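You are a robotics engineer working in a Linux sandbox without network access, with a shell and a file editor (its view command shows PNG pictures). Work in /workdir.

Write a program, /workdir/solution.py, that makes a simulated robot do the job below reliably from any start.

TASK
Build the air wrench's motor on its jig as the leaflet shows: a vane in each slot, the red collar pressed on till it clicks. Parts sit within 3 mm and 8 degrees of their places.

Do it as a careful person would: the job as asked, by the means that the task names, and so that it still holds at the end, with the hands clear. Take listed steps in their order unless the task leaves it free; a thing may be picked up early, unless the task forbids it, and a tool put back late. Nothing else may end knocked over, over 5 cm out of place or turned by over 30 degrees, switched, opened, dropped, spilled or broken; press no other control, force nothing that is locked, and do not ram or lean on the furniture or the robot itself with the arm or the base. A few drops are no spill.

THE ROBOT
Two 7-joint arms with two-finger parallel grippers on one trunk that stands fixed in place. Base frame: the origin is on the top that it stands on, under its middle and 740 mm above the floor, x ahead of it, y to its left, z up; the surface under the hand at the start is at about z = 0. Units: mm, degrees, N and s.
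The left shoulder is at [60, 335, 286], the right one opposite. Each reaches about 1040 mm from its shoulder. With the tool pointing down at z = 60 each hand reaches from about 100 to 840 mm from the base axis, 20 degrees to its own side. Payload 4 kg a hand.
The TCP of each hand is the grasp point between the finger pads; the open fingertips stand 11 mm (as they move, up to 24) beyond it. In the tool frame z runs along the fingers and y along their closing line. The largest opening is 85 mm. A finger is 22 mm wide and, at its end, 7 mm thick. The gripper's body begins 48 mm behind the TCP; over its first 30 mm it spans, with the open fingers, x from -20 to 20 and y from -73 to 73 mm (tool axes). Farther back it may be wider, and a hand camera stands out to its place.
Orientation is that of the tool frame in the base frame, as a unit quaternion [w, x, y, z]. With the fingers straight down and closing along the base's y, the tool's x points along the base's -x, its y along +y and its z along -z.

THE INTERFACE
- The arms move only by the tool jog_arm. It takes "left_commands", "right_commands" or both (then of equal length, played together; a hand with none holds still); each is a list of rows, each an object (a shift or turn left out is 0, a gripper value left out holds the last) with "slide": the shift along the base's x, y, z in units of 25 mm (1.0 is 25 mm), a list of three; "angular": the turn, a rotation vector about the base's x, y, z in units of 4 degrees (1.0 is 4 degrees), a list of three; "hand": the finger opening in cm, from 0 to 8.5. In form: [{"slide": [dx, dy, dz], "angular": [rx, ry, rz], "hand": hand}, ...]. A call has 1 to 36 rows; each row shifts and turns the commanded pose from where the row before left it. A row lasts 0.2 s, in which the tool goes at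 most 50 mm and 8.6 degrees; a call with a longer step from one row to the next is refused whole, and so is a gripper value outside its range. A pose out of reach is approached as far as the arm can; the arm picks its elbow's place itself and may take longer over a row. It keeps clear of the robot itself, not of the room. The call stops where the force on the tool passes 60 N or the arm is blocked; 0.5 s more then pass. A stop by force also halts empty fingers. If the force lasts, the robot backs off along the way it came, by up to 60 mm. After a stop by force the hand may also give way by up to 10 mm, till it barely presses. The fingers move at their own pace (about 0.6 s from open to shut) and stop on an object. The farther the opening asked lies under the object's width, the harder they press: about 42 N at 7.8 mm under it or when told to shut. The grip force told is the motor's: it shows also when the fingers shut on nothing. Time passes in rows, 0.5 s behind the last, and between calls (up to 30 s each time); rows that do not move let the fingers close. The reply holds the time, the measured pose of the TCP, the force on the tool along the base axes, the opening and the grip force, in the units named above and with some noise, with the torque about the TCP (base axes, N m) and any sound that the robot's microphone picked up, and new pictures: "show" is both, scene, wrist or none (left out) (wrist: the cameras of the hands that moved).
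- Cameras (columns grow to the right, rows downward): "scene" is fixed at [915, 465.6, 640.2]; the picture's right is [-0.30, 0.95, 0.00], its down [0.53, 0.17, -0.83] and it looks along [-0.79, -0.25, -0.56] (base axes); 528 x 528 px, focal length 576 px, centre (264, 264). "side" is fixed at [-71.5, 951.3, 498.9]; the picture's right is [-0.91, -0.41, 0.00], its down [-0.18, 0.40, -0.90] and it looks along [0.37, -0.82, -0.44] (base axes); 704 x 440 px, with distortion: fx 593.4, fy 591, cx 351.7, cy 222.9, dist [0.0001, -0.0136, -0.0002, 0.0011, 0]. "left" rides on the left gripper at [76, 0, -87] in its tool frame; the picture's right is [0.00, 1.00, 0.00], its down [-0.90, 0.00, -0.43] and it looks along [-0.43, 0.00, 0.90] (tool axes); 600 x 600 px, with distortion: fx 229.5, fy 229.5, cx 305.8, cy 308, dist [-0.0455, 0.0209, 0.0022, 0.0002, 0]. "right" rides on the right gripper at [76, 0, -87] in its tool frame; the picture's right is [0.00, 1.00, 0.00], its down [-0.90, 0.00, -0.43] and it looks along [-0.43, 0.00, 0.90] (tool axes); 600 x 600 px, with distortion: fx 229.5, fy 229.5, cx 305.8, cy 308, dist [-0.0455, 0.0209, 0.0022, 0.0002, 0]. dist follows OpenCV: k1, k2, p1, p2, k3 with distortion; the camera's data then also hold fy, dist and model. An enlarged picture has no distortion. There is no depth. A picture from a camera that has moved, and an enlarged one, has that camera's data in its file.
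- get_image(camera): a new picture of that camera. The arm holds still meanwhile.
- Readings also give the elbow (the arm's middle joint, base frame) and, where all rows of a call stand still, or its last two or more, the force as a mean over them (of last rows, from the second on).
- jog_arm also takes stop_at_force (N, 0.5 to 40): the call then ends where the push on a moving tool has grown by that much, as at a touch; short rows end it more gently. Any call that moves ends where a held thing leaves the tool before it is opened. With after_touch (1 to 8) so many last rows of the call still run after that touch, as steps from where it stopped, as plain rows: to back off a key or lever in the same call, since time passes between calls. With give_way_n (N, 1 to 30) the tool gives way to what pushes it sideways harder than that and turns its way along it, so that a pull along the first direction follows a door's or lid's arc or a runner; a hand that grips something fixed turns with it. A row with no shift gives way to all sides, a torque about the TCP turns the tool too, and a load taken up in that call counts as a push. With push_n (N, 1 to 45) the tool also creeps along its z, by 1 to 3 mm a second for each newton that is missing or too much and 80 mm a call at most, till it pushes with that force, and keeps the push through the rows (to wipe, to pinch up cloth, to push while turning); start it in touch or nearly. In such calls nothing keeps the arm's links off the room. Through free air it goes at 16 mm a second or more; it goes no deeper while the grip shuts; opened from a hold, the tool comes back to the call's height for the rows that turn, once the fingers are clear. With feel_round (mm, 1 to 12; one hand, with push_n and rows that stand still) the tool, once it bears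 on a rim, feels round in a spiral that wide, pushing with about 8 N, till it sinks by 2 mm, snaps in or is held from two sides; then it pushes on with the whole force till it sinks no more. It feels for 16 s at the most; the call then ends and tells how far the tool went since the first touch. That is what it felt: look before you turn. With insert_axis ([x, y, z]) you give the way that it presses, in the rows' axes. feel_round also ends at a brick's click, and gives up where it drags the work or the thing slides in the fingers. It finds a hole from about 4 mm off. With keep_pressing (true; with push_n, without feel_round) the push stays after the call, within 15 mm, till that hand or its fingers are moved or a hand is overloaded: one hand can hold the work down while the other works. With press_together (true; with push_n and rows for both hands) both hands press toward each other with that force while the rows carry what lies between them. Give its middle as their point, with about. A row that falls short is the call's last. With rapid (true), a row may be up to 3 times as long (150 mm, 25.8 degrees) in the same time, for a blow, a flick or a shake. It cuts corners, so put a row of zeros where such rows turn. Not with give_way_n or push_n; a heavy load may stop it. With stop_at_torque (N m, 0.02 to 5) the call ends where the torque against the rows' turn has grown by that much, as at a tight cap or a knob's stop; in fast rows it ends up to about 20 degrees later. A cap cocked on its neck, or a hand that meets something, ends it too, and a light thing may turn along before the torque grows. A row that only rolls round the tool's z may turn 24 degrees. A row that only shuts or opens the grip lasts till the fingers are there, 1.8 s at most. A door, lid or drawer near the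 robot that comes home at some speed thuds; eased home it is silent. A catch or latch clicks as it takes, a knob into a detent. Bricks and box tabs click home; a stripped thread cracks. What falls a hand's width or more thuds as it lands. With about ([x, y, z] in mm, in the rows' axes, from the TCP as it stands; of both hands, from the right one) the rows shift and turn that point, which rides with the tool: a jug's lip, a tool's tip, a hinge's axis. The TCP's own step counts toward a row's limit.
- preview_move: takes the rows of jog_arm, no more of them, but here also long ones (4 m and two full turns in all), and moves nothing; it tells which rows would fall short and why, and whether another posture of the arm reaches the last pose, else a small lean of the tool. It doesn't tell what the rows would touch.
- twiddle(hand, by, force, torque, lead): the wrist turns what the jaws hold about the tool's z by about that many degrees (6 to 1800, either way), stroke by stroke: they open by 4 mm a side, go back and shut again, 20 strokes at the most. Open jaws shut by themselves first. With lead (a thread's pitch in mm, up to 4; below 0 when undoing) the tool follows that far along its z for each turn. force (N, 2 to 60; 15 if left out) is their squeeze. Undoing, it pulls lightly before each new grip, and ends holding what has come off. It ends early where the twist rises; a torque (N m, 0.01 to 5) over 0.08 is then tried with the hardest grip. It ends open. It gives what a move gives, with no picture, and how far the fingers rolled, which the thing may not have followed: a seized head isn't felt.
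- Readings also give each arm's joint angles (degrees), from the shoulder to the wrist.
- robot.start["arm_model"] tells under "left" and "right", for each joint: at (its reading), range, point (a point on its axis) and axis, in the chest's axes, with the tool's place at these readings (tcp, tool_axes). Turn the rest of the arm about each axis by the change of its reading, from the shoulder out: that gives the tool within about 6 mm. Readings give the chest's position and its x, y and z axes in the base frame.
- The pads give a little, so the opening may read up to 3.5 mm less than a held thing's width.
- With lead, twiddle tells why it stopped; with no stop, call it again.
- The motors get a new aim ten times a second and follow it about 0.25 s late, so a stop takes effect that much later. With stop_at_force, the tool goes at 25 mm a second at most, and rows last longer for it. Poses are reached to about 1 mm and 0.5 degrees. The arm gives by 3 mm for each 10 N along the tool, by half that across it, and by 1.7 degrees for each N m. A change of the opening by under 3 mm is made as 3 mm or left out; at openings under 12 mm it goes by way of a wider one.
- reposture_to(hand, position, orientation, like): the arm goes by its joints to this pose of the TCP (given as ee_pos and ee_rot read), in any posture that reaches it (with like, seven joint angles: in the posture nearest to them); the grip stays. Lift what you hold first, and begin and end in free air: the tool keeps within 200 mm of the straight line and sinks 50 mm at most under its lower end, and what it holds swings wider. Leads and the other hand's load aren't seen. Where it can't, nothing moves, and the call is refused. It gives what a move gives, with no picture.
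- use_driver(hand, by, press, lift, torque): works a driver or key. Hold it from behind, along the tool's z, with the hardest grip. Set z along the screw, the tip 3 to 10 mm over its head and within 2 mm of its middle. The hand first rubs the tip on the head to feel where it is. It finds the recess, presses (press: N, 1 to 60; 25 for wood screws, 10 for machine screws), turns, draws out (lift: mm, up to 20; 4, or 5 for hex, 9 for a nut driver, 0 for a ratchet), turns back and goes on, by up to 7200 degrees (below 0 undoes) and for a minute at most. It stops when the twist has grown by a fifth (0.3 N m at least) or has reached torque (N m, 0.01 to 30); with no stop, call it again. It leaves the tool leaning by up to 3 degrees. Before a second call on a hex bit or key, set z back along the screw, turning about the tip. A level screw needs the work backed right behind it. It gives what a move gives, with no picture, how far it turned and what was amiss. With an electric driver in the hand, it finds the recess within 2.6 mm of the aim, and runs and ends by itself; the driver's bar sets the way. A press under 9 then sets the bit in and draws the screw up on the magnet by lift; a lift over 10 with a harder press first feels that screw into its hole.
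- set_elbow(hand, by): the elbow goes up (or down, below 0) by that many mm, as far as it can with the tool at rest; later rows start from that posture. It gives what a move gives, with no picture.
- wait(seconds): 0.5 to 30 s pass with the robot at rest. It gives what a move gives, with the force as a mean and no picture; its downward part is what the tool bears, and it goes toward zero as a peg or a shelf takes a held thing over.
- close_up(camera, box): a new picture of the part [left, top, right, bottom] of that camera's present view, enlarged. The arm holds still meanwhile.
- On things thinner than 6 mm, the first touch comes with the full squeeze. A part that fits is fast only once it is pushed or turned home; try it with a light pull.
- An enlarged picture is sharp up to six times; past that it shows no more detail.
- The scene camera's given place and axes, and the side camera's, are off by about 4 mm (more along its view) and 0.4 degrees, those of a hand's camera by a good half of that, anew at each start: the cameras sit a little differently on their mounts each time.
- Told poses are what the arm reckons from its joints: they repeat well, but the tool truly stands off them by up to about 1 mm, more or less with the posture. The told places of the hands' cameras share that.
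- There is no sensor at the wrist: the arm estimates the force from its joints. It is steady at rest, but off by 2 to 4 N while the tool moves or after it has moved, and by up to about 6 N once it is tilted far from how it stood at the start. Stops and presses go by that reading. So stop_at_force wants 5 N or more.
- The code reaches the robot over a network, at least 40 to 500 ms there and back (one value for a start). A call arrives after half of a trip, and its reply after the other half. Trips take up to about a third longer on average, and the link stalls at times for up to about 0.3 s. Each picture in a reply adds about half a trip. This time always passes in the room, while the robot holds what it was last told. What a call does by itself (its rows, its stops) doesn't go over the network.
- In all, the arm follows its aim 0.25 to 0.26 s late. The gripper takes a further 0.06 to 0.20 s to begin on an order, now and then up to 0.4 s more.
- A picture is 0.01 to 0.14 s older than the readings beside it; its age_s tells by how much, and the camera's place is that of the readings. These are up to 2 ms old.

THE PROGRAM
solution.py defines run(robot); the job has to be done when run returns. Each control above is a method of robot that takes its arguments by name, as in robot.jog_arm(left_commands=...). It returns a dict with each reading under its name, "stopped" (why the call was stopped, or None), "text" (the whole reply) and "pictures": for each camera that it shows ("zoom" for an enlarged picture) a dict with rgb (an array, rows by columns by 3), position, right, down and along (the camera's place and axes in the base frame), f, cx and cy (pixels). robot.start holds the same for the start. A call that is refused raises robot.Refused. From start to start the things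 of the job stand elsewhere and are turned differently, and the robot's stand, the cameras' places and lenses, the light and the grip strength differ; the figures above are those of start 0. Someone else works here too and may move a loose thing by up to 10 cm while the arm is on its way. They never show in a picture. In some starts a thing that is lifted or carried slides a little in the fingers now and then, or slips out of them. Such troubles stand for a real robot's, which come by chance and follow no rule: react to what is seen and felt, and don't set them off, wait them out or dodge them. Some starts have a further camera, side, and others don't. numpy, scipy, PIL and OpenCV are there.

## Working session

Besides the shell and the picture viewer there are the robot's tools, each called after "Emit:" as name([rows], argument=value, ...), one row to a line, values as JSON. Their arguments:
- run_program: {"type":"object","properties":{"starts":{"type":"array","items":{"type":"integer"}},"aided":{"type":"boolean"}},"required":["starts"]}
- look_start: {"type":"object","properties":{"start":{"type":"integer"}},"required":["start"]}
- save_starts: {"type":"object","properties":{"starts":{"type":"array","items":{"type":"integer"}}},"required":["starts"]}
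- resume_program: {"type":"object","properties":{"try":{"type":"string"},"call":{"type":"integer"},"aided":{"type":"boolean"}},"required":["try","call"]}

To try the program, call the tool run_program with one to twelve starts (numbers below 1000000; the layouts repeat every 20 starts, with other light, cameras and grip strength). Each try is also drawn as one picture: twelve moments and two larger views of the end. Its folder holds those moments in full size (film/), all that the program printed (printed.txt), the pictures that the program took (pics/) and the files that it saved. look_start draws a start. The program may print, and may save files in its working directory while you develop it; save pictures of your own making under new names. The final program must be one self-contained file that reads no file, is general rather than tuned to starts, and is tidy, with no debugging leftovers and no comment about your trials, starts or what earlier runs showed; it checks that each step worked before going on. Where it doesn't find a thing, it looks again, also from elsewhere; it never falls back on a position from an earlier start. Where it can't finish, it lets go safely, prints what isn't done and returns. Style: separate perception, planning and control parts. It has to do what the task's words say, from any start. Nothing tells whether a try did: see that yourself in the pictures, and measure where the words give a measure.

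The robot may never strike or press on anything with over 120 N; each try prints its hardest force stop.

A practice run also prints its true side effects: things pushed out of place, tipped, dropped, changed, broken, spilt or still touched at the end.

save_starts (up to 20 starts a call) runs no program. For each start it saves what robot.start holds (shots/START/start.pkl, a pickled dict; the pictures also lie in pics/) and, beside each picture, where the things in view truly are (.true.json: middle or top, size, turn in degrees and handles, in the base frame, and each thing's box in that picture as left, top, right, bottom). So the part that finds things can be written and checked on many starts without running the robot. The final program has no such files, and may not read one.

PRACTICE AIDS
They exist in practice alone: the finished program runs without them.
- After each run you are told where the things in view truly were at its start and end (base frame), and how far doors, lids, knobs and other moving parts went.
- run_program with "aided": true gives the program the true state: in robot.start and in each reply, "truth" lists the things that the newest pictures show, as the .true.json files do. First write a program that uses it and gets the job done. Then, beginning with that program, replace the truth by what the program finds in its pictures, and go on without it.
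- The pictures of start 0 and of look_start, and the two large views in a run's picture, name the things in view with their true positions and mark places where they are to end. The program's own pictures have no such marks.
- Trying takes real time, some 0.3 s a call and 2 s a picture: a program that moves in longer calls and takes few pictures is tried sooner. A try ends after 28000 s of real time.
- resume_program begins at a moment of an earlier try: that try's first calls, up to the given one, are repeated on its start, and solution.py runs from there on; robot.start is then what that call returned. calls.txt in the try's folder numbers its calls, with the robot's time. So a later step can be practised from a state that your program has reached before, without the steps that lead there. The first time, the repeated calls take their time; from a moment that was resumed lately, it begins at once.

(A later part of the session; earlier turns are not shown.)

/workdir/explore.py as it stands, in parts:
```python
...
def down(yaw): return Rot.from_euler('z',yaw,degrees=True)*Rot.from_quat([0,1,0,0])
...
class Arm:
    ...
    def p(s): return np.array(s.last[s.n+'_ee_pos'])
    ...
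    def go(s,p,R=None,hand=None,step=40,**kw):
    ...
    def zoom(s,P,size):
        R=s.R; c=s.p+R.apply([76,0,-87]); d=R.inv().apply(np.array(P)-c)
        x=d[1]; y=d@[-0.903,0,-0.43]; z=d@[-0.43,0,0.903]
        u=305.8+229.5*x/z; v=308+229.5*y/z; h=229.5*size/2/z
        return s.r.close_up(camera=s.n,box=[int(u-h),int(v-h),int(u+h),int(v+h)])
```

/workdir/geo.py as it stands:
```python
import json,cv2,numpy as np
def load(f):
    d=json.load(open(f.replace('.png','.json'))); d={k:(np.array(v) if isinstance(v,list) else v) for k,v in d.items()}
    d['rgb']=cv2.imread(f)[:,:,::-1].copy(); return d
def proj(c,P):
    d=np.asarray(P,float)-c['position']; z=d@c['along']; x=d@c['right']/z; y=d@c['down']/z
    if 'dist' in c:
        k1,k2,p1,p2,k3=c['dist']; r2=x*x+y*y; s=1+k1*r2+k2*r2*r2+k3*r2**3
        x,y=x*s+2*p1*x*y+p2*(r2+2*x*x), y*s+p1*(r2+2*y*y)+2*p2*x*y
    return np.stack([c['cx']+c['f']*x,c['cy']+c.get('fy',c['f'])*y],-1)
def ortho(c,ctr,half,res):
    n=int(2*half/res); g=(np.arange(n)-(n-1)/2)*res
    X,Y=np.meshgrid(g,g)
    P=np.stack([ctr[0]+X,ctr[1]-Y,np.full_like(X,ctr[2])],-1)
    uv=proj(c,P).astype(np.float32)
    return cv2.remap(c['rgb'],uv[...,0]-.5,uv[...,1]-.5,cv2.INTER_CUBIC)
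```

```bash
cd /workdir; cat runs/004*/printed.txt | cut -c1-900 | head -62
```

```text
 [0, 0, 0] 1 0 m-cmd [-0.1  0.   0. ] m [-0.1  0.   0. ] [0. 0. 0.] [0.0, 0.0, 0.0] 0.9
 [0, 0, 0] 1 0 m-cmd [0. 0. 0.] m [0. 0. 0.] [0. 0. 0.] [0.0, 0.1, 0.0] 1.8
 [0, 0, 0] 1 3 m-cmd [0. 0. 0.] m [0. 0. 0.] [0. 0. 0.] [0.0, 0.0, 0.0] 3.4
 [0, 0, -100] 3 0 m-cmd [-0.2  0.   0.1] m [ -0.2   0.  -99.9] [-0.11  0.   -0.11] [-0.2, -0.6, 0.5] 4.7
 [0, 0, 0] 1 0 m-cmd [-0.2  0.   0.1] m [ -0.2   0.  -99.9] [-0.    0.   -0.11] [-0.3, -0.7, 0.0] 5.6
 [0, 0, 0] 1 0 m-cmd [-0.2  0.   0.1] m [ -0.2   0.  -99.9] [-0.    0.   -0.11] [-0.3, -0.7, 0.0] 6.5
 [0, 0, 0] 1 3 m-cmd [-0.2  0.   0.1] m [ -0.2   0.  -99.9] [-0.    0.   -0.11] [-0.3, -0.6, 0.0] 8.1
[-0.2  0.   0.1] [-0.3, -0.6, 0.0]
 [0.2, 0, 0] 1 0 m-cmd [-0.4  0.   0.1] m [ -0.2   0.  -99.9] [-0.    0.   -0.11] [-0.3, -0.6, 0.0] 10.8
 [0.2, 0, 0] 1 0 m-cmd [-0.6  0.   0.2] m [ -0.2   0.  -99.8] [-0.    0.   -0.11] [-0.3, -0.6, 0.1] 11.7
 [0.2, 0, 0] 1 0 m-cmd [-0.8  0.   0.1] m [ -0.2   0.  -99.9] [-0.    0.   -0.11] [-0.3, -0.6, 0.0] 12.8
 [0.2, 0, 0] 1 0 m-cmd [0.1 0.4 0.2] m [  0.9   0.4 -99.8] [-0.11  0.   -0.11] [-0.9, -0.6, -0.1] 13.8
 [0.2, 0, 0] 1 0 m-cmd [0.  0.4 0.3] m [  1.    0.4 -99.7] [-0.    0.   -0.11] [-0.8, -0.5, -0.1] 14.7
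 [0.2, 0, 0] 1 0 m-cmd [-0.3  0.4  0.3] m [  0.9   0.4 -99.7] [-0.    0.   -0.11] [-0.8, -0.5, 0.0] 15.6
 [-0.2, 0, 0] 1 0 m-cmd [0.  0.4 0.3] m [  1.    0.4 -99.7] [-0.    0.   -0.11] [-0.8, -0.5, -0.1] 16.6
 [-0.2, 0, 0] 1 0 m-cmd [0.1 0.4 0.3] m [  0.9   0.4 -99.7] [-0.    0.   -0.11] [-0.8, -0.5, 0.0] 17.5
 [-0.2, 0, 0] 1 0 m-cmd [0.4 0.4 0.3] m [  1.    0.4 -99.7] [-0.    0.   -0.11] [-0.8, -0.5, 0.0] 18.5
 [-0.2, 0, 0] 1 0 m-cmd [0.6 0.4 0.3] m [  1.    0.4 -99.7] [-0.    0.   -0.11] [-0.9, -0.6, 0.0] 19.4
 [-0.2, 0, 0] 1 0 m-cmd [-0.6  0.   0.4] m [ -0.4   0.  -99.6] [-0.    0.   -0.11] [-0.9, 0.2, 0.8] 20.4
 [-0.2, 0, 0] 1 0 m-cmd [-0.3  0.   0.4] m [ -0.3   0.  -99.6] [-0.    0.   -0.11] [-0.9, 0.1, 0.9] 21.3
 [0, 0.5, 0] 1 0 m-cmd [-0.3 -0.5  0.4] m [ -0.3   0.  -99.6] [-0.    0.   -0.11] [-1.0, 0.1, 0.9] 22.3
 [0, 0.5, 0] 1 0 m-cmd [-0.3 -0.1  0.3] m [ -0.3   0.9 -99.7] [-0.    0.   -0.11] [-0.3, -0.5, 0.5] 23.2
 [0, 0.5, 0] 1 0 m-cmd [-0.3 -0.7  0.2] m [ -0.3   0.8 -99.8] [-0.    0.   -0.11] [-0.3, -0.5, 0.5] 24.1
 [0, 0.5, 0] 1 0 m-cmd [0.4 0.2 0.2] m [  0.4   2.2 -99.8] [-0.    0.   -0.11] [-0.4, -0.9, -0.2] 25.2
 [0, 0, -1] 1 0 m-cmd [0.4 0.2 0. ] m [   0.4    2.2 -101. ] [-0.11  0.   -0.11] [0.1, -0.6, -0.4] 26.2
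 [0, 0, -1] 1 0 m-cmd [ 0.3  0.  -0.3] m [   0.3    2.  -102.3] [-0.11  0.   -0.11] [0.0, 0.0, -0.2] 27.2
 [0, 0, -1] 1 0 m-cmd [ 0.2 -0.1 -0.2] m [   0.2    1.9 -103.2] [-0.11  0.   -0.11] [-0.2, 0.2, 0.6] 28.2
 [0, 0, -1] 1 0 m-cmd [ 0.1  0.1 -0.2] m [ 1.000e-01  2.100e+00 -1.042e+02] [-0.11  0.   -0.11] [0.1, -0.1, -0.2] 29.1
 [0, 0, -2] 1 0 m-cmd [-0.1 -0.1  0.2] m [-1.000e-01  1.900e+00 -1.058e+02] [-0.    0.   -0.11] [0.4, -0.1, 0.8] 30.0
 [0, 0, -2] 1 0 m-cmd [0.1 0.2 0.1] m [ 1.000e-01  2.200e+00 -1.079e+02] [-0.11  0.   -0.11] [-0.4, 0.3, 0.7] 31.0
 [0, 0, -2] 1 0 m-cmd [ 0.   0.3 -0.2] m [   0.     2.3 -110.2] [-0.    0.   -0.11] [0.2, -0.7, -0.2] 31.9
 [0, 0, -2] 1 0 m-cmd [ 0.3 -0.2 -0.2] m [   0.3    1.8 -112.2] [-0.    0.   -0.11] [-0.1, 0.4, 0.1] 32.9
 [0, 0, -5] 1 0 m-cmd [ 0.1  0.1 -0.1] m [ 1.000e-01  2.100e+00 -1.171e+02] [-0.11  0.   -0.11] [0.3, 1.0, 1.6] 33.8
 [0, 0, -5] 1 0 m-cmd [0.3 0.2 0. ] m [   0.3    2.2 -122. ] [-0.11  0.   -0.11] [0.0, 0.8, 1.2] 34.7
 [0, 0, -5] 1 0 m-cmd [-0.1 -1.  -0.8] m [-1.000e-01  1.000e+00 -1.278e+02] [-0.11  0.   -0.11] [-1.1, 1.1, -0.6] 35.7
 [0, 0, 20] 1 0 m-cmd [ 0.4 -0.1  0.6] m [   0.4    1.9 -106.4] [-0.   -0.11 -0.11] [2.2, 0.3, -1.3] 36.6
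 [0, 0, -20] 1 0 m-cmd [-0.1 -0.8 -0.1] m [-1.000e-01  1.200e+00 -1.271e+02] [-0.11  0.   -0.11] [0.5, -0.2, -0.4] 37.5
 [0, 0, 20] 1 0 m-cmd [-0.3 -0.6 -0.1] m [  -0.3    1.4 -107.1] [-0.    0.   -0.11] [0.0, -1.6, -1.6] 38.5
 [0, 0, -20] 1 0 m-cmd [ 0.2  0.  -0.1] m [   0.2    2.  -127.1] [-0.11  0.   -0.11] [-0.2, -0.7, -0.3] 39.4
 [0, 0, 20] 1 0 m-cmd [-0.2 -0.7  0. ] m [  -0.2    1.3 -107. ] [-0.    0.   -0.11] [-0.8, 0.1, -2.2] 40.4
 [0, 0, -20] 1 0 m-cmd [-0.4 -0.9 -0.4] m [  -0.4    1.1 -127.4] [-0.11  0.11 -0.11] [0.1, -1.8, 1.0] 41.4
 [0, 0, 20] 10 0 m-cmd [ 0.1 -0.3  0. ] m [ 1.00e-01  1.70e+00 -1.07e+02] [-0.    0.   -0.11] [1.0, -0.2, -0.6] 44.1
 [0, 0, -20] 10 0 m-cmd [-0.1 -0.1  0. ] m [-1.00e-01  1.90e+00 -1.27e+02] [-0.11  0.   -0.11] [0.8, 0.7, 1.1] 46.9
 [0, 0, 20] 10 0 m-cmd [-0.2 -0.2 -0.1] m [  -0.2    1.8 -107.1] [-0.    0.   -0.11] [-0.2, 1.1, -4.3] 49.6
 [0, 0, -20] 10 0 m-cmd [ 0.   0.  -0.2] m [   0.     2.  -127.2] [-0.11  0.   -0.11] [-0.4, 0.8, 0.0] 52.4
 [0, 0, 20] 10 0 m-cmd [ 0.1 -0.3 -0.2] m [ 1.000e-01  1.700e+00 -1.072e+02] [-0.    0.   -0.11] [0.6, -0.6, -3.4] 55.1
 [0, 0, -20] 10 0 m-cmd [-0.1  0.   0.1] m [-1.000e-01  2.000e+00 -1.269e+02] [-0.11  0.   -0.11] [1.1, 0.4, -1.5] 57.9
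 [0, 0, 20] 1 3 m-cmd [ 0.3 -0.3 -0.3] m [   0.3    1.7 -107.3] [-0.    0.   -0.11] [-1.9, 1.1, -2.4] 59.5
 [0, 0, -20] 1 3 m-cmd [0.1 0.3 0.3] m [ 1.000e-01  2.300e+00 -1.267e+02] [-0.    0.   -0.11] [-1.5, 0.0, 1.3] 61.1
 [0, 0, 20] 1 3 m-cmd [-0.4 -0.1 -0.4] m [  -0.4    1.9 -107.4] [-0.    0.   -0.11] [-0.9, 0.2, -0.4] 62.7
 [0, 0, -20] 1 3 m-cmd [-0.2  0.  -0.1] m [  -0.2    2.  -127.1] [-0.11  0.   -0.11] [-1.0, -3.6, -0.1] 64.3
 [0, 0, 20] 1 3 m-cmd [-0.7 -0.3 -0.2] m [  -0.7    1.7 -107.2] [-0.    0.   -0.11] [-0.1, -1.0, -1.4] 65.8
 [0, 0, -20] 1 3 m-cmd [ 0.  -0.3  0. ] m [   0.     1.7 -127. ] [-0.11  0.   -0.11] [-1.0, -0.3, -1.3] 67.4
saf [0, 0, 20] 4 0 m-cmd [-0.1 -0.2  0. ] m [-1.00e-01  1.80e+00 -1.07e+02] [-0.    0.   -0.11] [-0.3, -0.2, -2.4] 69.0
saf [0, 0, -20] 4 0 m-cmd [-0.4 -0.3 -0.8] m [  -0.4    1.7 -127.8] [-0.11  0.11 -0.11] [-1.3, -0.5, -0.1] 70.5
saf [0, 0, 20] 4 0 m-cmd [-0.5 -0.6  0.1] m [  -0.5    1.4 -106.9] [-0.    0.   -0.11] [0.8, -0.1, -3.6] 72.1
saf [0, 0, -20] 4 0 m-cmd [ 0.   0.1 -0.7] m [   0.     2.1 -127.7] [-0.11  0.   -0.11] [-0.3, -0.9, -0.3] 73.7
 [50, 0, 0] 2 0 m-cmd [0.2 0.7 0.5] m [  50.2    2.7 -126.5] [0.   0.11 0.  ] [-0.4, -1.4, -1.4] 74.8
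 [-50, 0, 0] 2 0 m-cmd [-0.1 -0.7 -0.3] m [-1.000e-01  1.300e+00 -1.273e+02] [-0.11 -0.11 -0.11] [2.3, -1.3, -1.1] 76.0
 [50, 0, 0] 2 0 m-cmd [-0.1  0.7 -0.1] m [  49.9    2.7 -127.1] [0.   0.23 0.  ] [-1.1, -0.8, -0.3] 77.1
 [-50, 0, 0] 2 0 m-cmd [ 0.  -0.8  0.5] m [   0.     1.2 -126.5] [-0.   -0.11 -0.11] [0.9, 0.5, -0.9] 78.3
 [50, 0, 0] 2 0 m-cmd [-0.2  0.2 -0.2] m [  49.8    2.2 -127.2] [0.   0.11 0.  ] [-1.0, -1.6, -1.5] 79.4
```

```bash
cd /workdir
cat explore.py > solution.py; cat >> solution.py <<'E'
def zoomfix(robot,cam,P,size):
    c=robot.start['pictures'][cam]; d=np.array(P,float)-c['position']; z=d@c['along']
    u=c['cx']+c['f']*(d@c['right'])/z; v=c['cy']+c['f']*(d@c['down'])/z; h=c['f']*size/2/z
    return robot.close_up(camera=cam,box=[int(u-h),int(v-h),int(u+h),int(v+h)])
def run(robot):
    L=Arm(robot,'left'); Rr=Arm(robot,'right')
    zoomfix(robot,'side',[231,447,40],90)
    zoomfix(robot,'side',[290,150,20],100)
    L.go([330,520,200]); L.go([330,520,130],down(-60))
    zoomfix(robot,'side',[330,520,230],270)
    L.go([330,520,130],down(-60),hand=0); robot.wait(seconds=1)
    zoomfix(robot,'side',[330,520,150],110)
    L.go([330,520,130],down(-150),hand=85); robot.wait(seconds=1)
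    zoomfix(robot,'side',[330,520,230],270)
    L.go([231+0,447+76,125],down(-150))
    L.go([231+0,447+76,125],down(-270+0)); 
    L.zoom([231,447,55],45)
    L.go([231+0,447+30,125],down(-270+0)); 
    L.zoom([231,447,55],65)
    L.go([330,520,250])
    Rr.go([376,12,300]); Rr.go([450,20,300])
    # leaflet panels
    n=np.array([np.sin(np.radians(-91))*-1,0,0])
    def panel(col,row):
        y=63+ (1.5-col)*101; s=(2.5-row)*0.285+0.02
        return [583-96+193*s,y,265*s]
    for col,row in [(3,0),(1,1),(2,1),(0,1)]:
        Rr.zoom(panel(col,row),100)
E
```

```text
(no output)
```

Emit:
run_program(starts=[13])

```text
start 13: the program crashed; ended at 4 s after 5 calls; force stops 0; side effects: none; picture: runs/005_start13/film.png
truly, at the start (base frame, mm): long dowel middle [365.0, 310.0, 54.0], turned -90.0 degrees; bronze end plate middle [245.0, 287.0, 8.0], turned -148.0 degrees; slotted rotor middle [231.0, 447.0, 40.0], turned -66.0 degrees; motor cylinder middle [137.0, 92.0, 24.0], turned -59.0 degrees; fibre vane middle [250.0, 40.0, 30.0], turned -90.0 degrees; fibre vane middle [250.0, 10.0, 30.0], turned -90.0 degrees; fibre vane middle [250.0, -20.0, 30.0], turned -90.0 degrees; fibre vane middle [250.0, -50.0, 30.0], turned -90.0 degrees; fibre vane middle [250.0, -80.0, 30.0], turned -90.0 degrees; fibre vane middle [250.0, -110.0, 30.0], turned -90.0 degrees; alloy end plate middle [361.0, -141.0, 6.0], turned 115.0 degrees; rotor bearing middle [389.0, 29.0, 4.0], turned -66.0 degrees; snap collar middle [144.0, 183.0, 5.0], turned 59.0 degrees; leaflet middle [583.0, 63.0, 133.0], turned -91.0 degrees
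truly, at the end (base frame, mm): long dowel middle [365.0, 310.0, 54.0], turned -90.0 degrees; bronze end plate middle [245.0, 287.0, 8.0], turned -148.0 degrees; slotted rotor middle [231.0, 447.0, 40.0], turned -66.0 degrees; motor cylinder middle [137.0, 92.0, 24.0], turned -59.0 degrees; fibre vane middle [250.0, 40.0, 30.0], turned -90.0 degrees; fibre vane middle [250.0, 10.0, 30.0], turned -90.0 degrees; fibre vane middle [250.0, -20.0, 30.0], turned -90.0 degrees; fibre vane middle [250.0, -50.0, 30.0], turned -90.0 degrees; fibre vane middle [250.0, -80.0, 30.0], turned -90.0 degrees; fibre vane middle [250.0, -110.0, 30.0], turned -90.0 degrees; alloy end plate middle [361.0, -141.0, 6.0], turned 115.0 degrees; rotor bearing middle [389.0, 29.0, 4.0], turned -66.0 degrees; snap collar middle [144.0, 183.0, 5.0], turned 59.0 degrees; leaflet middle [583.0, 63.0, 133.0], turned -91.0 degrees
go [330 520 200] err [-0.3  0.  -0.4] [ 0.11  0.11 -0.11] None [0.8, -0.2, -0.5] [-11.2, 11.2, 28.6, 117.1, -6.8, 53.2, -136.6] 1.8
go [330 520 130] err [ 0.3 -0.2 -0.1] [-0.02 -0.26  0.1 ] None [-1.0, -0.8, -0.4] [-22.9, 18.7, 15.3, 123.0, -7.4, 39.3, -76.6] 4.0
Traceback (most recent call last):
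  File "solution.py", line 35, in run
    zoomfix(robot,'side',[330,520,230],270)
    ~~~~~~~^^^^^^^^^^^^^^^^^^^^^^^^^^^^^^^^
  File "solution.py", line 29, in zoomfix
    return robot.close_up(camera=cam,box=[int(u-h),int(v-h),int(u+h),int(v+h)])
           ~~~~~~~~~~~~~~^^^^^^^^^^^^^^^^^^^^^^^^^^^^^^^^^^^^^^^^^^^^^^^^^^^^^^
Refused: -22 is not a number from 0 to 704
```

```bash
cd /workdir; python3 -c "
import cv2,numpy as np,glob
fs=sorted(glob.glob('runs/005*/pics/*zoom.png')); print([f[-12:-9] for f in fs])
def sq(im):
    h,w=im.shape[:2]; im=im[:,(w-h)//2:(w-h)//2+h]; return cv2.resize(im,(480,480),interpolation=cv2.INTER_AREA)
ims=[sq(cv2.imread(f)) for f in fs]; ims+= [ims[0]*0]*(12-len(ims))
cv2.imwrite('v/a.png',np.vstack([np.hstack(ims[4*i:4*i+4]) for i in range(3)]))"
```

```text
['001', '002']
```

View /workdir/v/a.png

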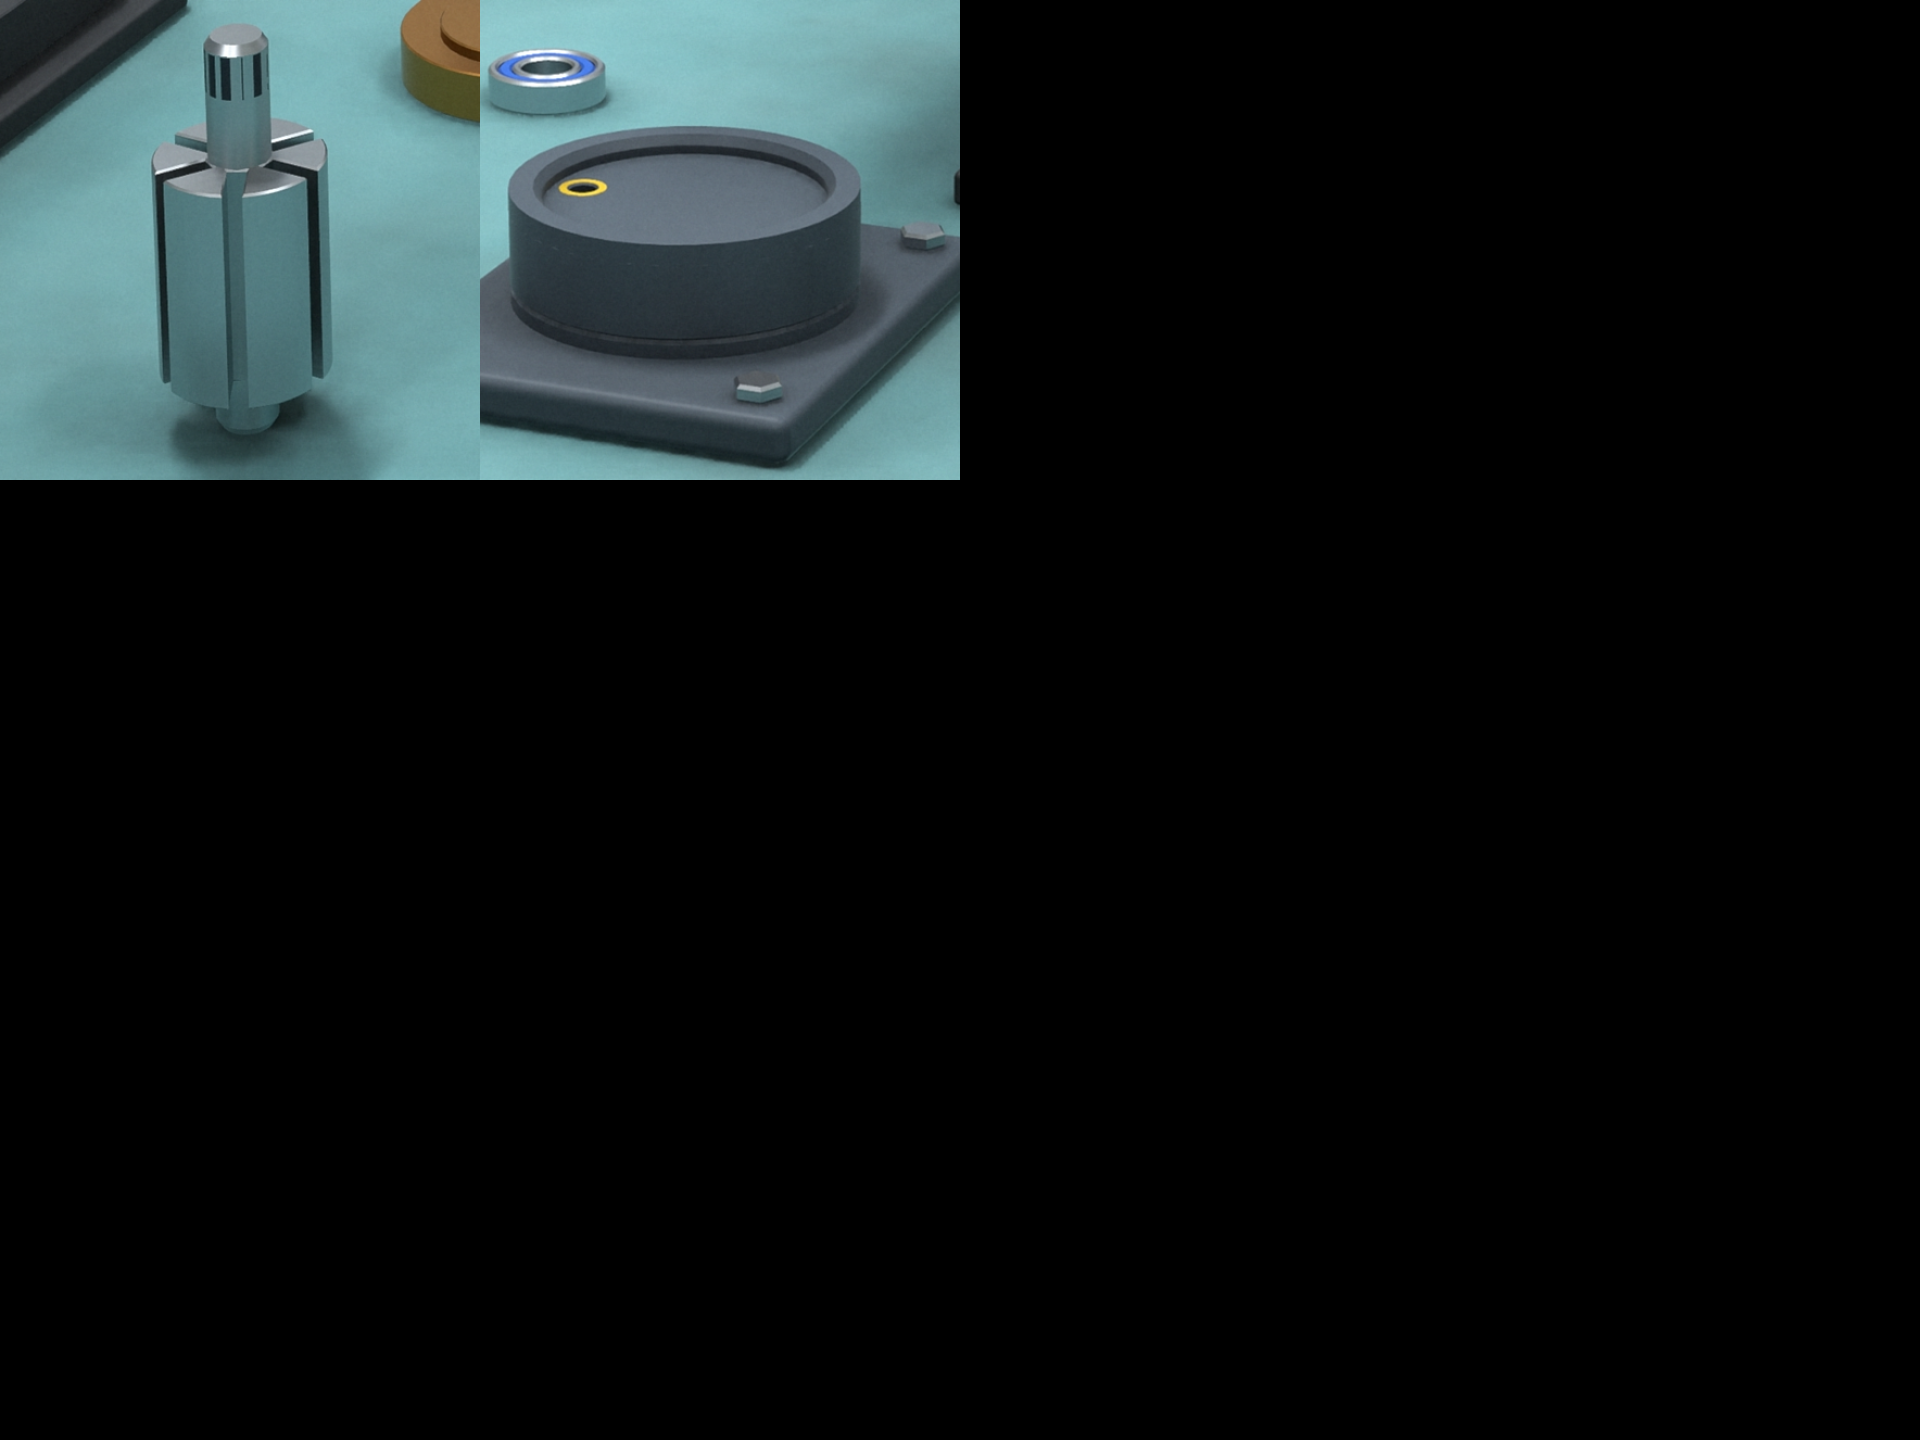

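```bash
cd /workdir; python3 - <<'E'
s=open('solution.py').read()
s=s.replace("box=[int(u-h),int(v-h),int(u+h),int(v+h)])\ndef run","box=[max(0,int(u-h)),max(0,int(v-h)),min(704,int(u+h)),min(440,int(v+h))])\ndef run")
s=s.replace("return s.r.close_up(camera=s.n,box=[int(u-h),int(v-h),int(u+h),int(v+h)])","return s.r.close_up(camera=s.n,box=[int(np.clip(x,0,600)) for x in (u-h,v-h,u+h,v+h)])")
s=s.replace("    zoomfix(robot,'side',[231,447,40],90)\n    zoomfix(robot,'side',[290,150,20],100)\n","")
s=s.replace("[330,520,230],270","[330,520,200],270")
s=s.replace("    L.go([231+0,447+76,125],down(-150))\n    L.go([231+0,447+76,125],down(-270+0)); \n    L.zoom([231,447,55],45)\n    L.go([231+0,447+30,125],down(-270+0)); \n","    L.go([231+54,447+54,125],down(-150))\n    L.go([231+54,447+54,125],down(-315+0)); \n    L.zoom([231,447,55],45)\n    L.go([231+25,447+25,125],down(-315+0)); \n")
s=s.replace("L.go([330,520,250])","L.go([330,520,250]); L.go([200,620,300])")
s+='''
    Rr.go([350,20,200])
    for yaw,z,off in [(0,90,76),(-60,90,76),(-120,90,76),(-180,90,76),(-240,90,76),(-240,90,0),(-180,150,0),(-120,90,0),(-60,150,0),(0,90,0)]:
        f=np.array([np.cos(np.radians(yaw)),np.sin(np.radians(yaw)),0])
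        Rr.go(np.array([290,150,z+20])+off*f,down(yaw))
        Rr.zoom([290,150,20],135)
    Rr.go([300,0,250])
'''
open('solution.py','w').write(s)
E
sed -i "s/return s.r.close_up(camera=s.n,box=\[int(u-h),int(v-h),int(u+h),int(v+h)\])/return s.r.close_up(camera=s.n,box=[int(np.clip(x,0,600)) for x in (u-h,v-h,u+h,v+h)])/" explore.py
cat > sheet.py <<'E'
import cv2,numpy as np,glob,sys
# sheet.py out cols size files...
out,cols,size=sys.argv[1],int(sys.argv[2]),int(sys.argv[3]); fs=sys.argv[4:]
def sq(f):
    im=cv2.imread(f); h,w=im.shape[:2]
    if w>h: im=im[:,(w-h)//2:(w-h)//2+h]
    im=cv2.resize(im,(size,size),interpolation=cv2.INTER_AREA); cv2.putText(im,f.split('/')[-1][:-4],(3,14),0,.45,(0,255,255),1); return im
ims=[sq(f) for f in fs]; ims+=[ims[0]*0]*(-len(ims)%cols)
cv2.imwrite(out,np.vstack([np.hstack(ims[i:i+cols]) for i in range(0,len(ims),cols)]))
E
```

```text
(no output)
```

Emit:
run_program(starts=[13])

```text
start 13: the program ran to its end; ended at 50 s after 44 calls; force stops 0; side effects: none; picture: runs/006_start13/film.png
truly, at the start (base frame, mm): long dowel middle [365.0, 310.0, 54.0], turned -90.0 degrees; bronze end plate middle [245.0, 287.0, 8.0], turned -148.0 degrees; slotted rotor middle [231.0, 447.0, 40.0], turned -66.0 degrees; motor cylinder middle [137.0, 92.0, 24.0], turned -59.0 degrees; fibre vane middle [250.0, 40.0, 30.0], turned -90.0 degrees; fibre vane middle [250.0, 10.0, 30.0], turned -90.0 degrees; fibre vane middle [250.0, -20.0, 30.0], turned -90.0 degrees; fibre vane middle [250.0, -50.0, 30.0], turned -90.0 degrees; fibre vane middle [250.0, -80.0, 30.0], turned -90.0 degrees; fibre vane middle [250.0, -110.0, 30.0], turned -90.0 degrees; alloy end plate middle [361.0, -141.0, 6.0],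 turned 115.0 degrees; rotor bearing middle [389.0, 29.0, 4.0], turned -66.0 degrees; snap collar middle [144.0, 183.0, 5.0], turned 59.0 degrees; leaflet middle [583.0, 63.0, 133.0], turned -91.0 degrees
truly, at the end (base frame, mm): long dowel middle [365.0, 310.0, 54.0], turned -90.0 degrees; bronze end plate middle [245.0, 287.0, 8.0], turned -148.0 degrees; slotted rotor middle [231.0, 447.0, 40.0], turned -66.0 degrees; motor cylinder middle [137.0, 92.0, 24.0], turned -59.0 degrees; fibre vane middle [250.0, 40.0, 30.0], turned -90.0 degrees; fibre vane middle [250.0, 10.0, 30.0], turned -90.0 degrees; fibre vane middle [250.0, -20.0, 30.0], turned -90.0 degrees; fibre vane middle [250.0, -50.0, 30.0], turned -90.0 degrees; fibre vane middle [250.0, -80.0, 30.0], turned -90.0 degrees; fibre vane middle [250.0, -110.0, 30.0], turned -90.0 degrees; alloy end plate middle [361.0, -141.0, 6.0], turned 115.0 degrees; rotor bearing middle [389.0, 29.0, 4.0], turned -66.0 degrees; snap collar middle [144.0, 183.0, 5.0], turned 59.0 degrees; leaflet middle [583.0, 63.0, 133.0], turned -91.0 degrees
 err [ 0.  -0.3 -0.3] [-0.03  0.11 -0.02] None [-0.2, -0.3, -0.1] [-44.1, 14.7, -7.9, 131.0, 3.5, 34.4, 3.5] 12.5
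go [285 501 125] err [ 0.1 -0.4 -0.2] [-0.09  0.21 -0.28] None [-0.4, -2.6, 1.4] [-77.5, 22.1, -50.4, 130.0, 27.5, 38.6, 141.9] 17.4
go [256 472 125] err [-0.4  0.3 -0.1] [ 0.04 -0.11  0.08] None [1.8, -1.4, -0.2] [-80.9, 17.7, -53.5, 136.2, 24.6, 35.8, 143.3] 18.6
go [330 520 250] err [ 0.7 -0.5  0.4] [ 0.11  0.04 -0.11] None [-1.3, -0.4, -0.3] [-85.0, 14.9, -60.4, 108.7, 14.2, 64.7, 154.3] 20.1
go [200 620 300] err [ 1.1 -1.1 -0.3] [ 0.04 -0.11  0.11] None [-1.2, -0.1, 0.1] [-129.6, 19.8, -84.6, 103.1, 20.3, 76.1, 175.1] 22.6
go [376  12 300] err [-0.4 -0.7 -0.2] [-0.11  0.    0.  ] None [0.1, 0.1, -1.4] [46.6, 22.0, -0.7, 80.3, 0.2, 77.7, 132.7] 23.4
go [450  20 300] err [0.5 0.1 0.3] [ 0.11 -0.23 -0.  ] None [-0.2, 0.6, -0.5] [41.4, 30.5, -0.5, 66.6, 0.1, 83.1, 138.2] 24.4
go [350  20 200] err [-0.4 -0.2  0.1] [0.   0.34 0.  ] None [0.4, 0.7, -0.9] [49.2, 25.5, -1.5, 94.3, 0.8, 60.1, 129.1] 26.4
go [366. 150. 110.] err [ 0.6  0.9 -0.1] [0.23 0.   0.  ] None [-0.8, -0.2, -0.3] [57.1, 45.7, -0.6, 75.0, 0.6, 59.4, 122.2] 27.8
go [328.   84.2 110. ] err [ 0.5  -0.28  0.2 ] [-0.36  0.07  0.41] None [-0.4, 0.6, -2.0] [65.8, 37.0, 14.2, 94.0, -11.4, 50.1, 72.6] 30.1
go [252.   84.2 110. ] err [-0.9  -0.08  0.5 ] [ 0.06 -0.1  -0.51] None [-0.1, 0.1, -1.1] [85.4, 35.4, 30.6, 101.7, -22.9, 49.3, 16.2] 32.6
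go [214. 150. 110.] err [-0.1  0.3 -0.9] [0.   0.   0.34] None [0.3, -0.5, -0.9] [99.6, 44.7, 46.7, 92.1, -36.5, 59.4, -42.2] 35.0
go [252.  215.8 110. ] err [ 0.7  -0.72 -0.2 ] [ 0.13 -0.47 -0.25] None [-0.6, -0.5, -1.1] [96.9, 56.6, 57.3, 74.3, -47.2, 73.9, -99.0] 37.3
go [290. 150. 110.] err [-0.3  0.   0.2] [-0.24  0.27  0.26] None [-0.7, -1.6, -0.7] [95.6, 52.1, 59.0, 86.4, -46.8, 68.1, -88.9] 38.5
go [290. 150. 170.] err [ 0.5 -0.1  0.5] [-0.11  0.11 -0.11] None [0.7, -0.1, -1.9] [90.8, 43.0, 48.7, 81.7, -33.0, 69.9, -38.5] 40.8
go [290. 150. 110.] err [-0.8 -0.1 -1.5] [ 0.4   0.23 -0.1 ] None [-0.1, 0.8, 0.6] [82.4, 43.8, 31.2, 85.3, -24.5, 58.0, 14.9] 43.3
go [290. 150. 170.] err [0.2 0.4 0.6] [ 0.18 -0.37 -0.16] None [-1.1, 0.6, -0.7] [73.5, 37.4, 16.2, 80.2, -11.1, 64.3, 64.6] 45.6
go [290. 150. 110.] err [-0.4 -0.9  0.1] [-0.11 -0.23  0.  ] None [0.5, 0.2, -1.5] [64.5, 41.0, 0.6, 84.7, -0.8, 54.2, 116.4] 48.0
go [300   0 250] err [-0.1  0.2  0.2] [-0.11 -0.    0.11] None [-0.3, -0.3, -0.1] [54.2, 16.7, 0.8, 97.6, -0.5, 65.7, 126.6] 50.1
```

```bash
cd /workdir; python3 sheet.py v/a.png 3 480 $(ls runs/006*/pics/*zoom.png | head -9)
```

```text
(no output)
```

View /workdir/v/a.png

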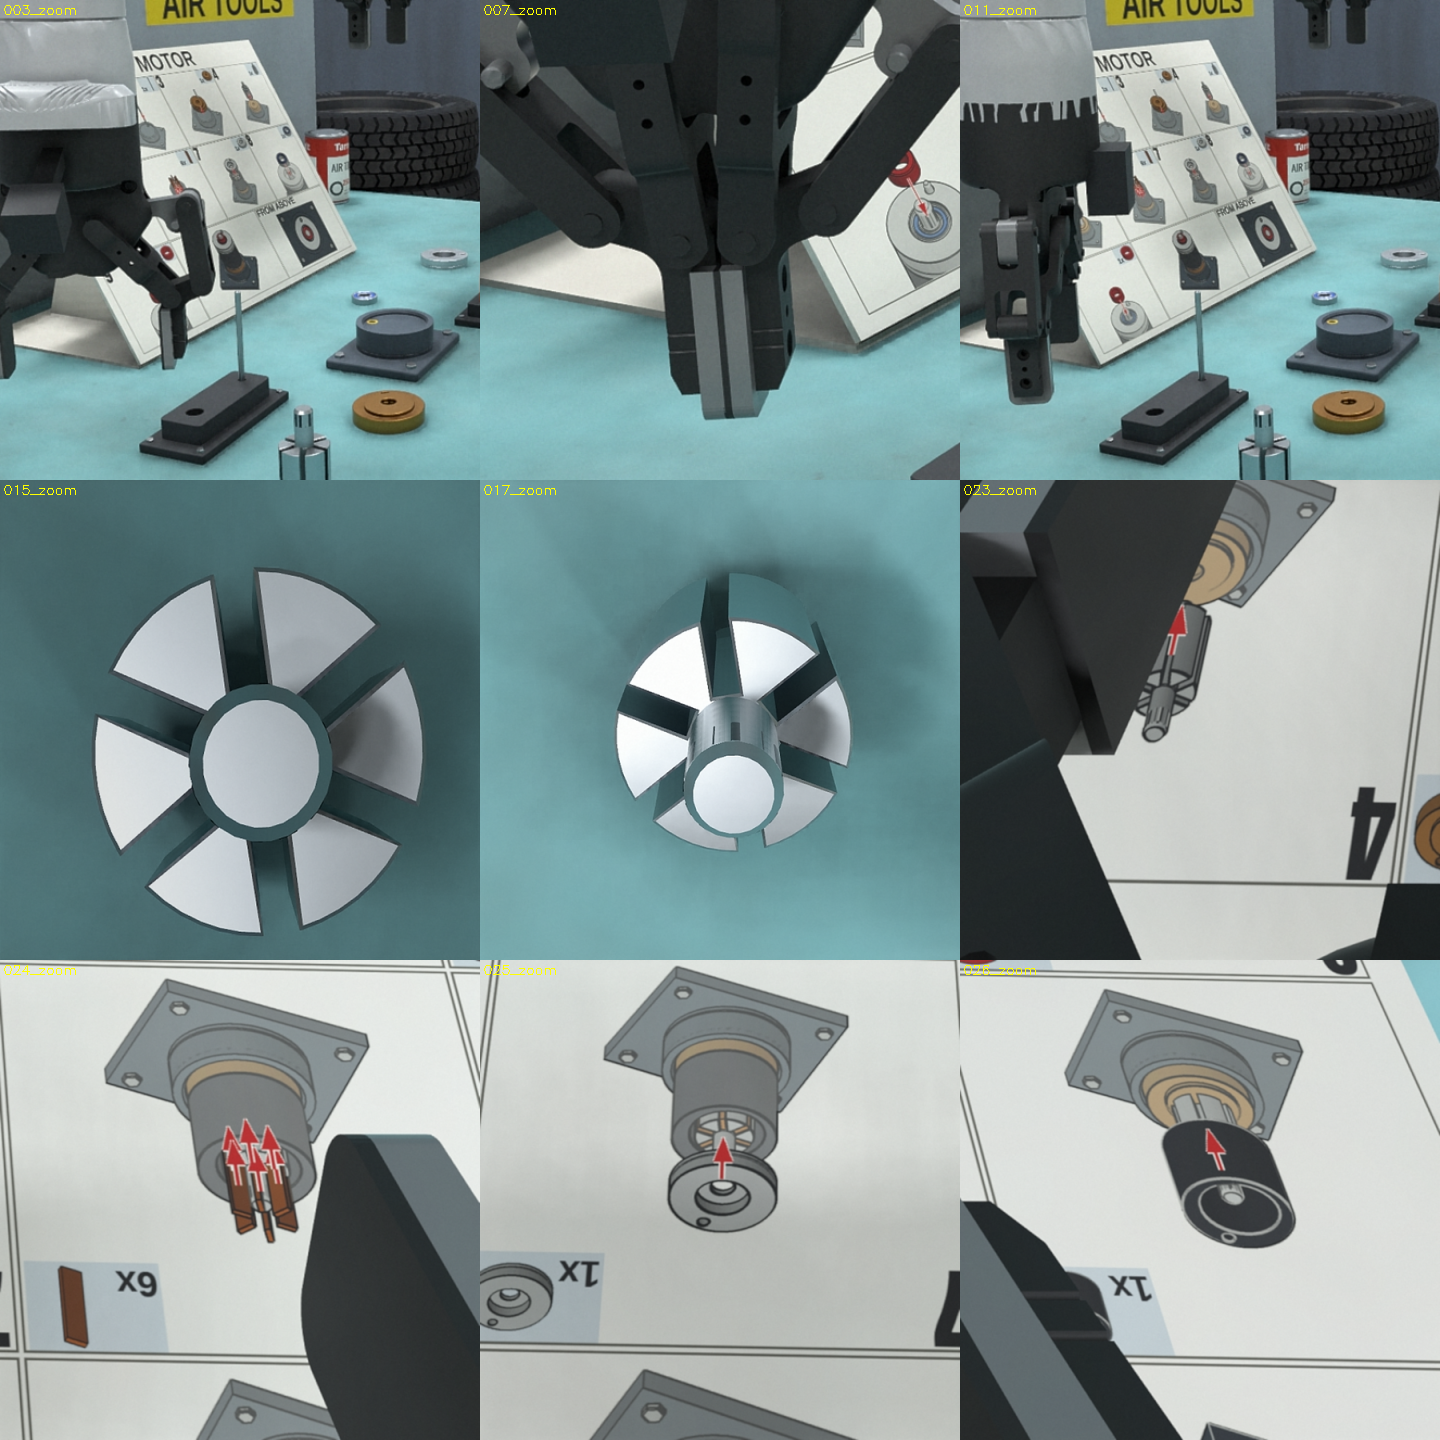

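```bash
cd /workdir
cat > /tmp/cal.py <<'E'
import sys; sys.path.insert(0,'/workdir')
from geo import *
import glob
from scipy.optimize import least_squares
from scipy.spatial.transform import Rotation as Rot
fs=sorted(glob.glob('runs/006*/pics/*zoom.png'))[9:]
V=[load(f) for f in fs]
for c in V:
    A=np.column_stack([c['right'],c['down'],c['along']]); u,_,vt=np.linalg.svd(A); c['A']=u@vt
    c['img']=cv2.GaussianBlur(np.sqrt(c['rgb'].astype(np.float32)),(0,0),.8)
def pr(c,C,P,dt=0):
    A=c['A']@Rot.from_rotvec(C[3:],degrees=True).as_matrix(); p=c['position']+c['A']@C[:3]+dt
    d=(P-p)@A; return np.stack([c['cx']+c['f']*d[...,0]/d[...,2],c['cy']+c['f']*d[...,1]/d[...,2]],-1)
a=np.linspace(0,2*np.pi,90,endpoint=False)
def circ(x,y,z,r,da=0): return np.stack([x+r*np.cos(a+da),y+r*np.sin(a+da),z+0*a],-1)
def hexa(x,y,z,r,da=0):
    b=(a+da+np.pi/6+.03)%(np.pi/3)-np.pi/6; rr=r/np.cos(b); aa=a+da+.03+np.pi/6
    return np.stack([x+rr*np.cos(aa),y+rr*np.sin(aa),z+0*a],-1)
def model(g,da=0):
    x,y,zf,zr,ry,ri,ro,e,ye,zb,bx,by,rb=g
    return np.concatenate([circ(x+e,y+ye,zf,ry,da),circ(x,y,zr,ri,da),circ(x,y,zr,ro,da)]+[circ(x+i*bx,y+j*by,zb,rb,da)[::3] for i in(-1,1) for j in(-1,1)])
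g=np.array([290,150,28,33,4.7,31.3,36,23,0,11,33,43,3.6]); C=np.zeros(6); dT=np.zeros((len(V),3))
# init from yellow ring
obs=[]
for c in V:
    im=c['rgb'].astype(float); m=((im[...,0]-im[...,2])>50)&(im[...,1]>.72*im[...,0])
    n,lab,st,ce=cv2.connectedComponentsWithStats(m.astype(np.uint8)); uv=pr(c,C,np.array([313,150,28.]))
    k=1+np.argmin(np.linalg.norm(ce[1:]-uv,axis=1)+1000*(st[1:,4]<80)); pts=np.argwhere(lab==k)[:,::-1]
    obs.append(np.array(cv2.fitEllipse(cv2.convexHull(pts.astype(np.int32)))[0])+.5)
s=least_squares(lambda p:np.r_[np.concatenate([pr(c,p[:6],p[6:])-o for c,o in zip(V,obs)]),p[:3]*.3,p[3:6]*2],np.r_[C,313,150,28]); print(np.round(s.x,2),np.round(s.fun[:20],1))
C=s.x[:6]; g[0]=s.x[6]-23; g[1]=s.x[7]; g[2]=s.x[8]; g[3]=g[2]+5
for free in (0,0,0,0,1,1):
  for w in ((8,4) if not free else (3,)):
    M=[]
    for c,dt in zip(V,dT):
        uv=pr(c,C,model(g),dt); t=pr(c,C,model(g,.01),dt)-uv; t/=np.linalg.norm(t,axis=1)[:,None]; n=np.stack([t[:,1],-t[:,0]],-1)
        k=np.arange(-w,w+.1,.5); S=(uv[:,None]+k[None,:,None]*n[:,None]-.5).astype(np.float32)
        I=cv2.remap(c['img'],S[...,0],S[...,1],cv2.INTER_LINEAR); G=np.linalg.norm(np.gradient(I,axis=1),axis=-1); j=G[:,1:-1].argmax(1)+1; i=np.arange(len(j))
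        d=k[j]+.25*(G[i,j-1]-G[i,j+1])/(G[i,j-1]-2*G[i,j]+G[i,j+1]-1e-9); d=np.clip(d,-w,w)
        M.append((uv+d[:,None]*n,n,np.clip(G[i,j]/.15,0,1)))
    def res(p):
        D=p[19:].reshape(-1,3)
        return np.r_[np.concatenate([((pr(c,p[:6],model(p[6:19]),dt)-q)*n).sum(1)*wt for c,(q,n,wt),dt in zip(V,M,D)]),p[:3]*.5,p[19:]*(2 if free else 200)]
    s=least_squares(res,np.r_[C,g,dT.ravel()],loss='soft_l1',f_scale=.5); C=s.x[:6]; g=s.x[6:19]; dT=s.x[19:].reshape(-1,3)
  print(np.round(C,2),np.round(g,2),np.median(abs(s.fun)))
print(np.round(dT,2))
E
python3 /tmp/cal.py
```

```text
[ 1.5300e+00 -1.1500e+00 -2.5000e-01  1.9000e-01 -3.0000e-02  7.0000e-02
  3.1781e+02  1.6001e+02  2.9530e+01] [-2.   1.9  0.8 -0.4  0.2  0.3 -0.4 -1.4  1.5  0.1  0.1  1.2  0.5  1.9
  0.4 -1.5 -0.  -1.6 -1.2 -0.4]
[ 1.75 -6.36  9.09 -0.02 -0.06  0.05] [2.9490e+02 1.5997e+02 1.9590e+01 2.3240e+01 3.1000e+00 3.0800e+01
 3.5870e+01 2.3000e+01 2.0000e-02 1.9700e+00 3.4480e+01 4.4600e+01
 3.5000e+00] 0.346843721310454
[ 1.87 -5.78  7.38 -0.09 -0.09  0.04] [2.9490e+02 1.5998e+02 2.1500e+01 2.5110e+01 3.1000e+00 3.0800e+01
 3.5860e+01 2.2990e+01 2.0000e-02 4.4500e+00 3.4950e+01 4.4910e+01
 4.0100e+00] 0.32305726379450356
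[ 1.87 -5.91  7.67 -0.09 -0.09  0.03] [2.9490e+02 1.5998e+02 2.1160e+01 2.4800e+01 3.1000e+00 3.0800e+01
 3.5860e+01 2.2990e+01 2.0000e-02 4.1400e+00 3.4950e+01 4.4910e+01
 4.0100e+00] 0.32359371436161877
[ 1.88 -5.87  7.6  -0.08 -0.1   0.03] [2.9490e+02 1.5998e+02 2.1260e+01 2.4880e+01 3.1000e+00 3.0790e+01
 3.5860e+01 2.2990e+01 2.0000e-02 4.2200e+00 3.4950e+01 4.4910e+01
 4.0100e+00] 0.3249553128731865
[ 1.94 -2.42 -0.45 -0.19 -0.15  0.01] [2.9485e+02 1.6001e+02 3.0030e+01 3.3640e+01 3.1100e+00 3.0820e+01
 3.5890e+01 2.3000e+01 2.0000e-02 1.3120e+01 3.4940e+01 4.4910e+01
 4.0100e+00] 0.2291304032990584
[ 1.94 -2.44 -0.45 -0.2  -0.15  0.01] [2.9484e+02 1.6001e+02 3.0040e+01 3.3640e+01 3.1100e+00 3.0820e+01
 3.5880e+01 2.3000e+01 2.0000e-02 1.3130e+01 3.4940e+01 4.4910e+01
 4.0100e+00] 0.2528850176485967
[[ 0.43 -0.48  0.35]
 [ 0.09  0.12  0.43]
 [ 0.04 -0.06  0.02]
 [ 0.25  0.12  0.02]
 [-0.25 -0.08 -0.04]
 [-0.15  0.29 -0.03]
 [-0.13 -0.18 -0.07]
 [ 0.15  0.07 -0.14]
 [-0.26  0.6  -0.07]
 [-0.04 -0.3  -0.15]]
```

```bash
cd /workdir
cat > /tmp/d.py <<'E'
import sys; sys.path.insert(0,'/workdir')
from geo import *
def box(im,c,lo,hi,col):
    C=np.array([[x,y,z] for x in(lo[0],hi[0]) for y in(lo[1],hi[1]) for z in(lo[2],hi[2])],float)
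    for i in range(8):
        for j in range(i):
            if bin(i^j).count('1')==1:
                P=np.linspace(C[i],C[j],30); P=P[(P-c['position'])@c['along']>50]
                if len(P)>1: cv2.polylines(im,[np.clip(proj(c,P),-5000,5000).astype(np.int32)],False,col,1)
out=[]
for s,cam,jx,jy,lf in [(1,'side',295,160,(591,134)),(14,'side',245,10,(532,-81)),(17,'side',245,10,(511,58)),(2,'scene',295,160,(582,238))]:
    c=load(f'shots/{s}/pics/000_{cam}.png'); im=c['rgb'][:,:,::-1].copy()
    box(im,c,(jx+420,jy-650,0),(jx+440,jy+650,400),(0,0,255))
    box(im,c,(-110,-30,70),(70,30,100),(0,255,255)); box(im,c,(-48,-48,0),(48,48,70),(0,255,0))
    box(im,c,(60-47,330-47,0),(60+47,330+47,335),(255,0,255))
    box(im,c,(jx+70-25,jy+180-60,0),(jx+70+25,jy+180+60,8),(255,255,0));box(im,c,(jx-45-22,jy-195-105,0),(jx-45+22,jy-195+105,8),(255,255,0))
    o=np.zeros((528,704,3),np.uint8); o[:im.shape[0],:im.shape[1]]=im; out.append(o)
cv2.imwrite('v/a.png',np.vstack([np.hstack(out[:2])[:440],np.hstack(out[2:])]))
E
python3 /tmp/d.py
```

```text
(no output)
```

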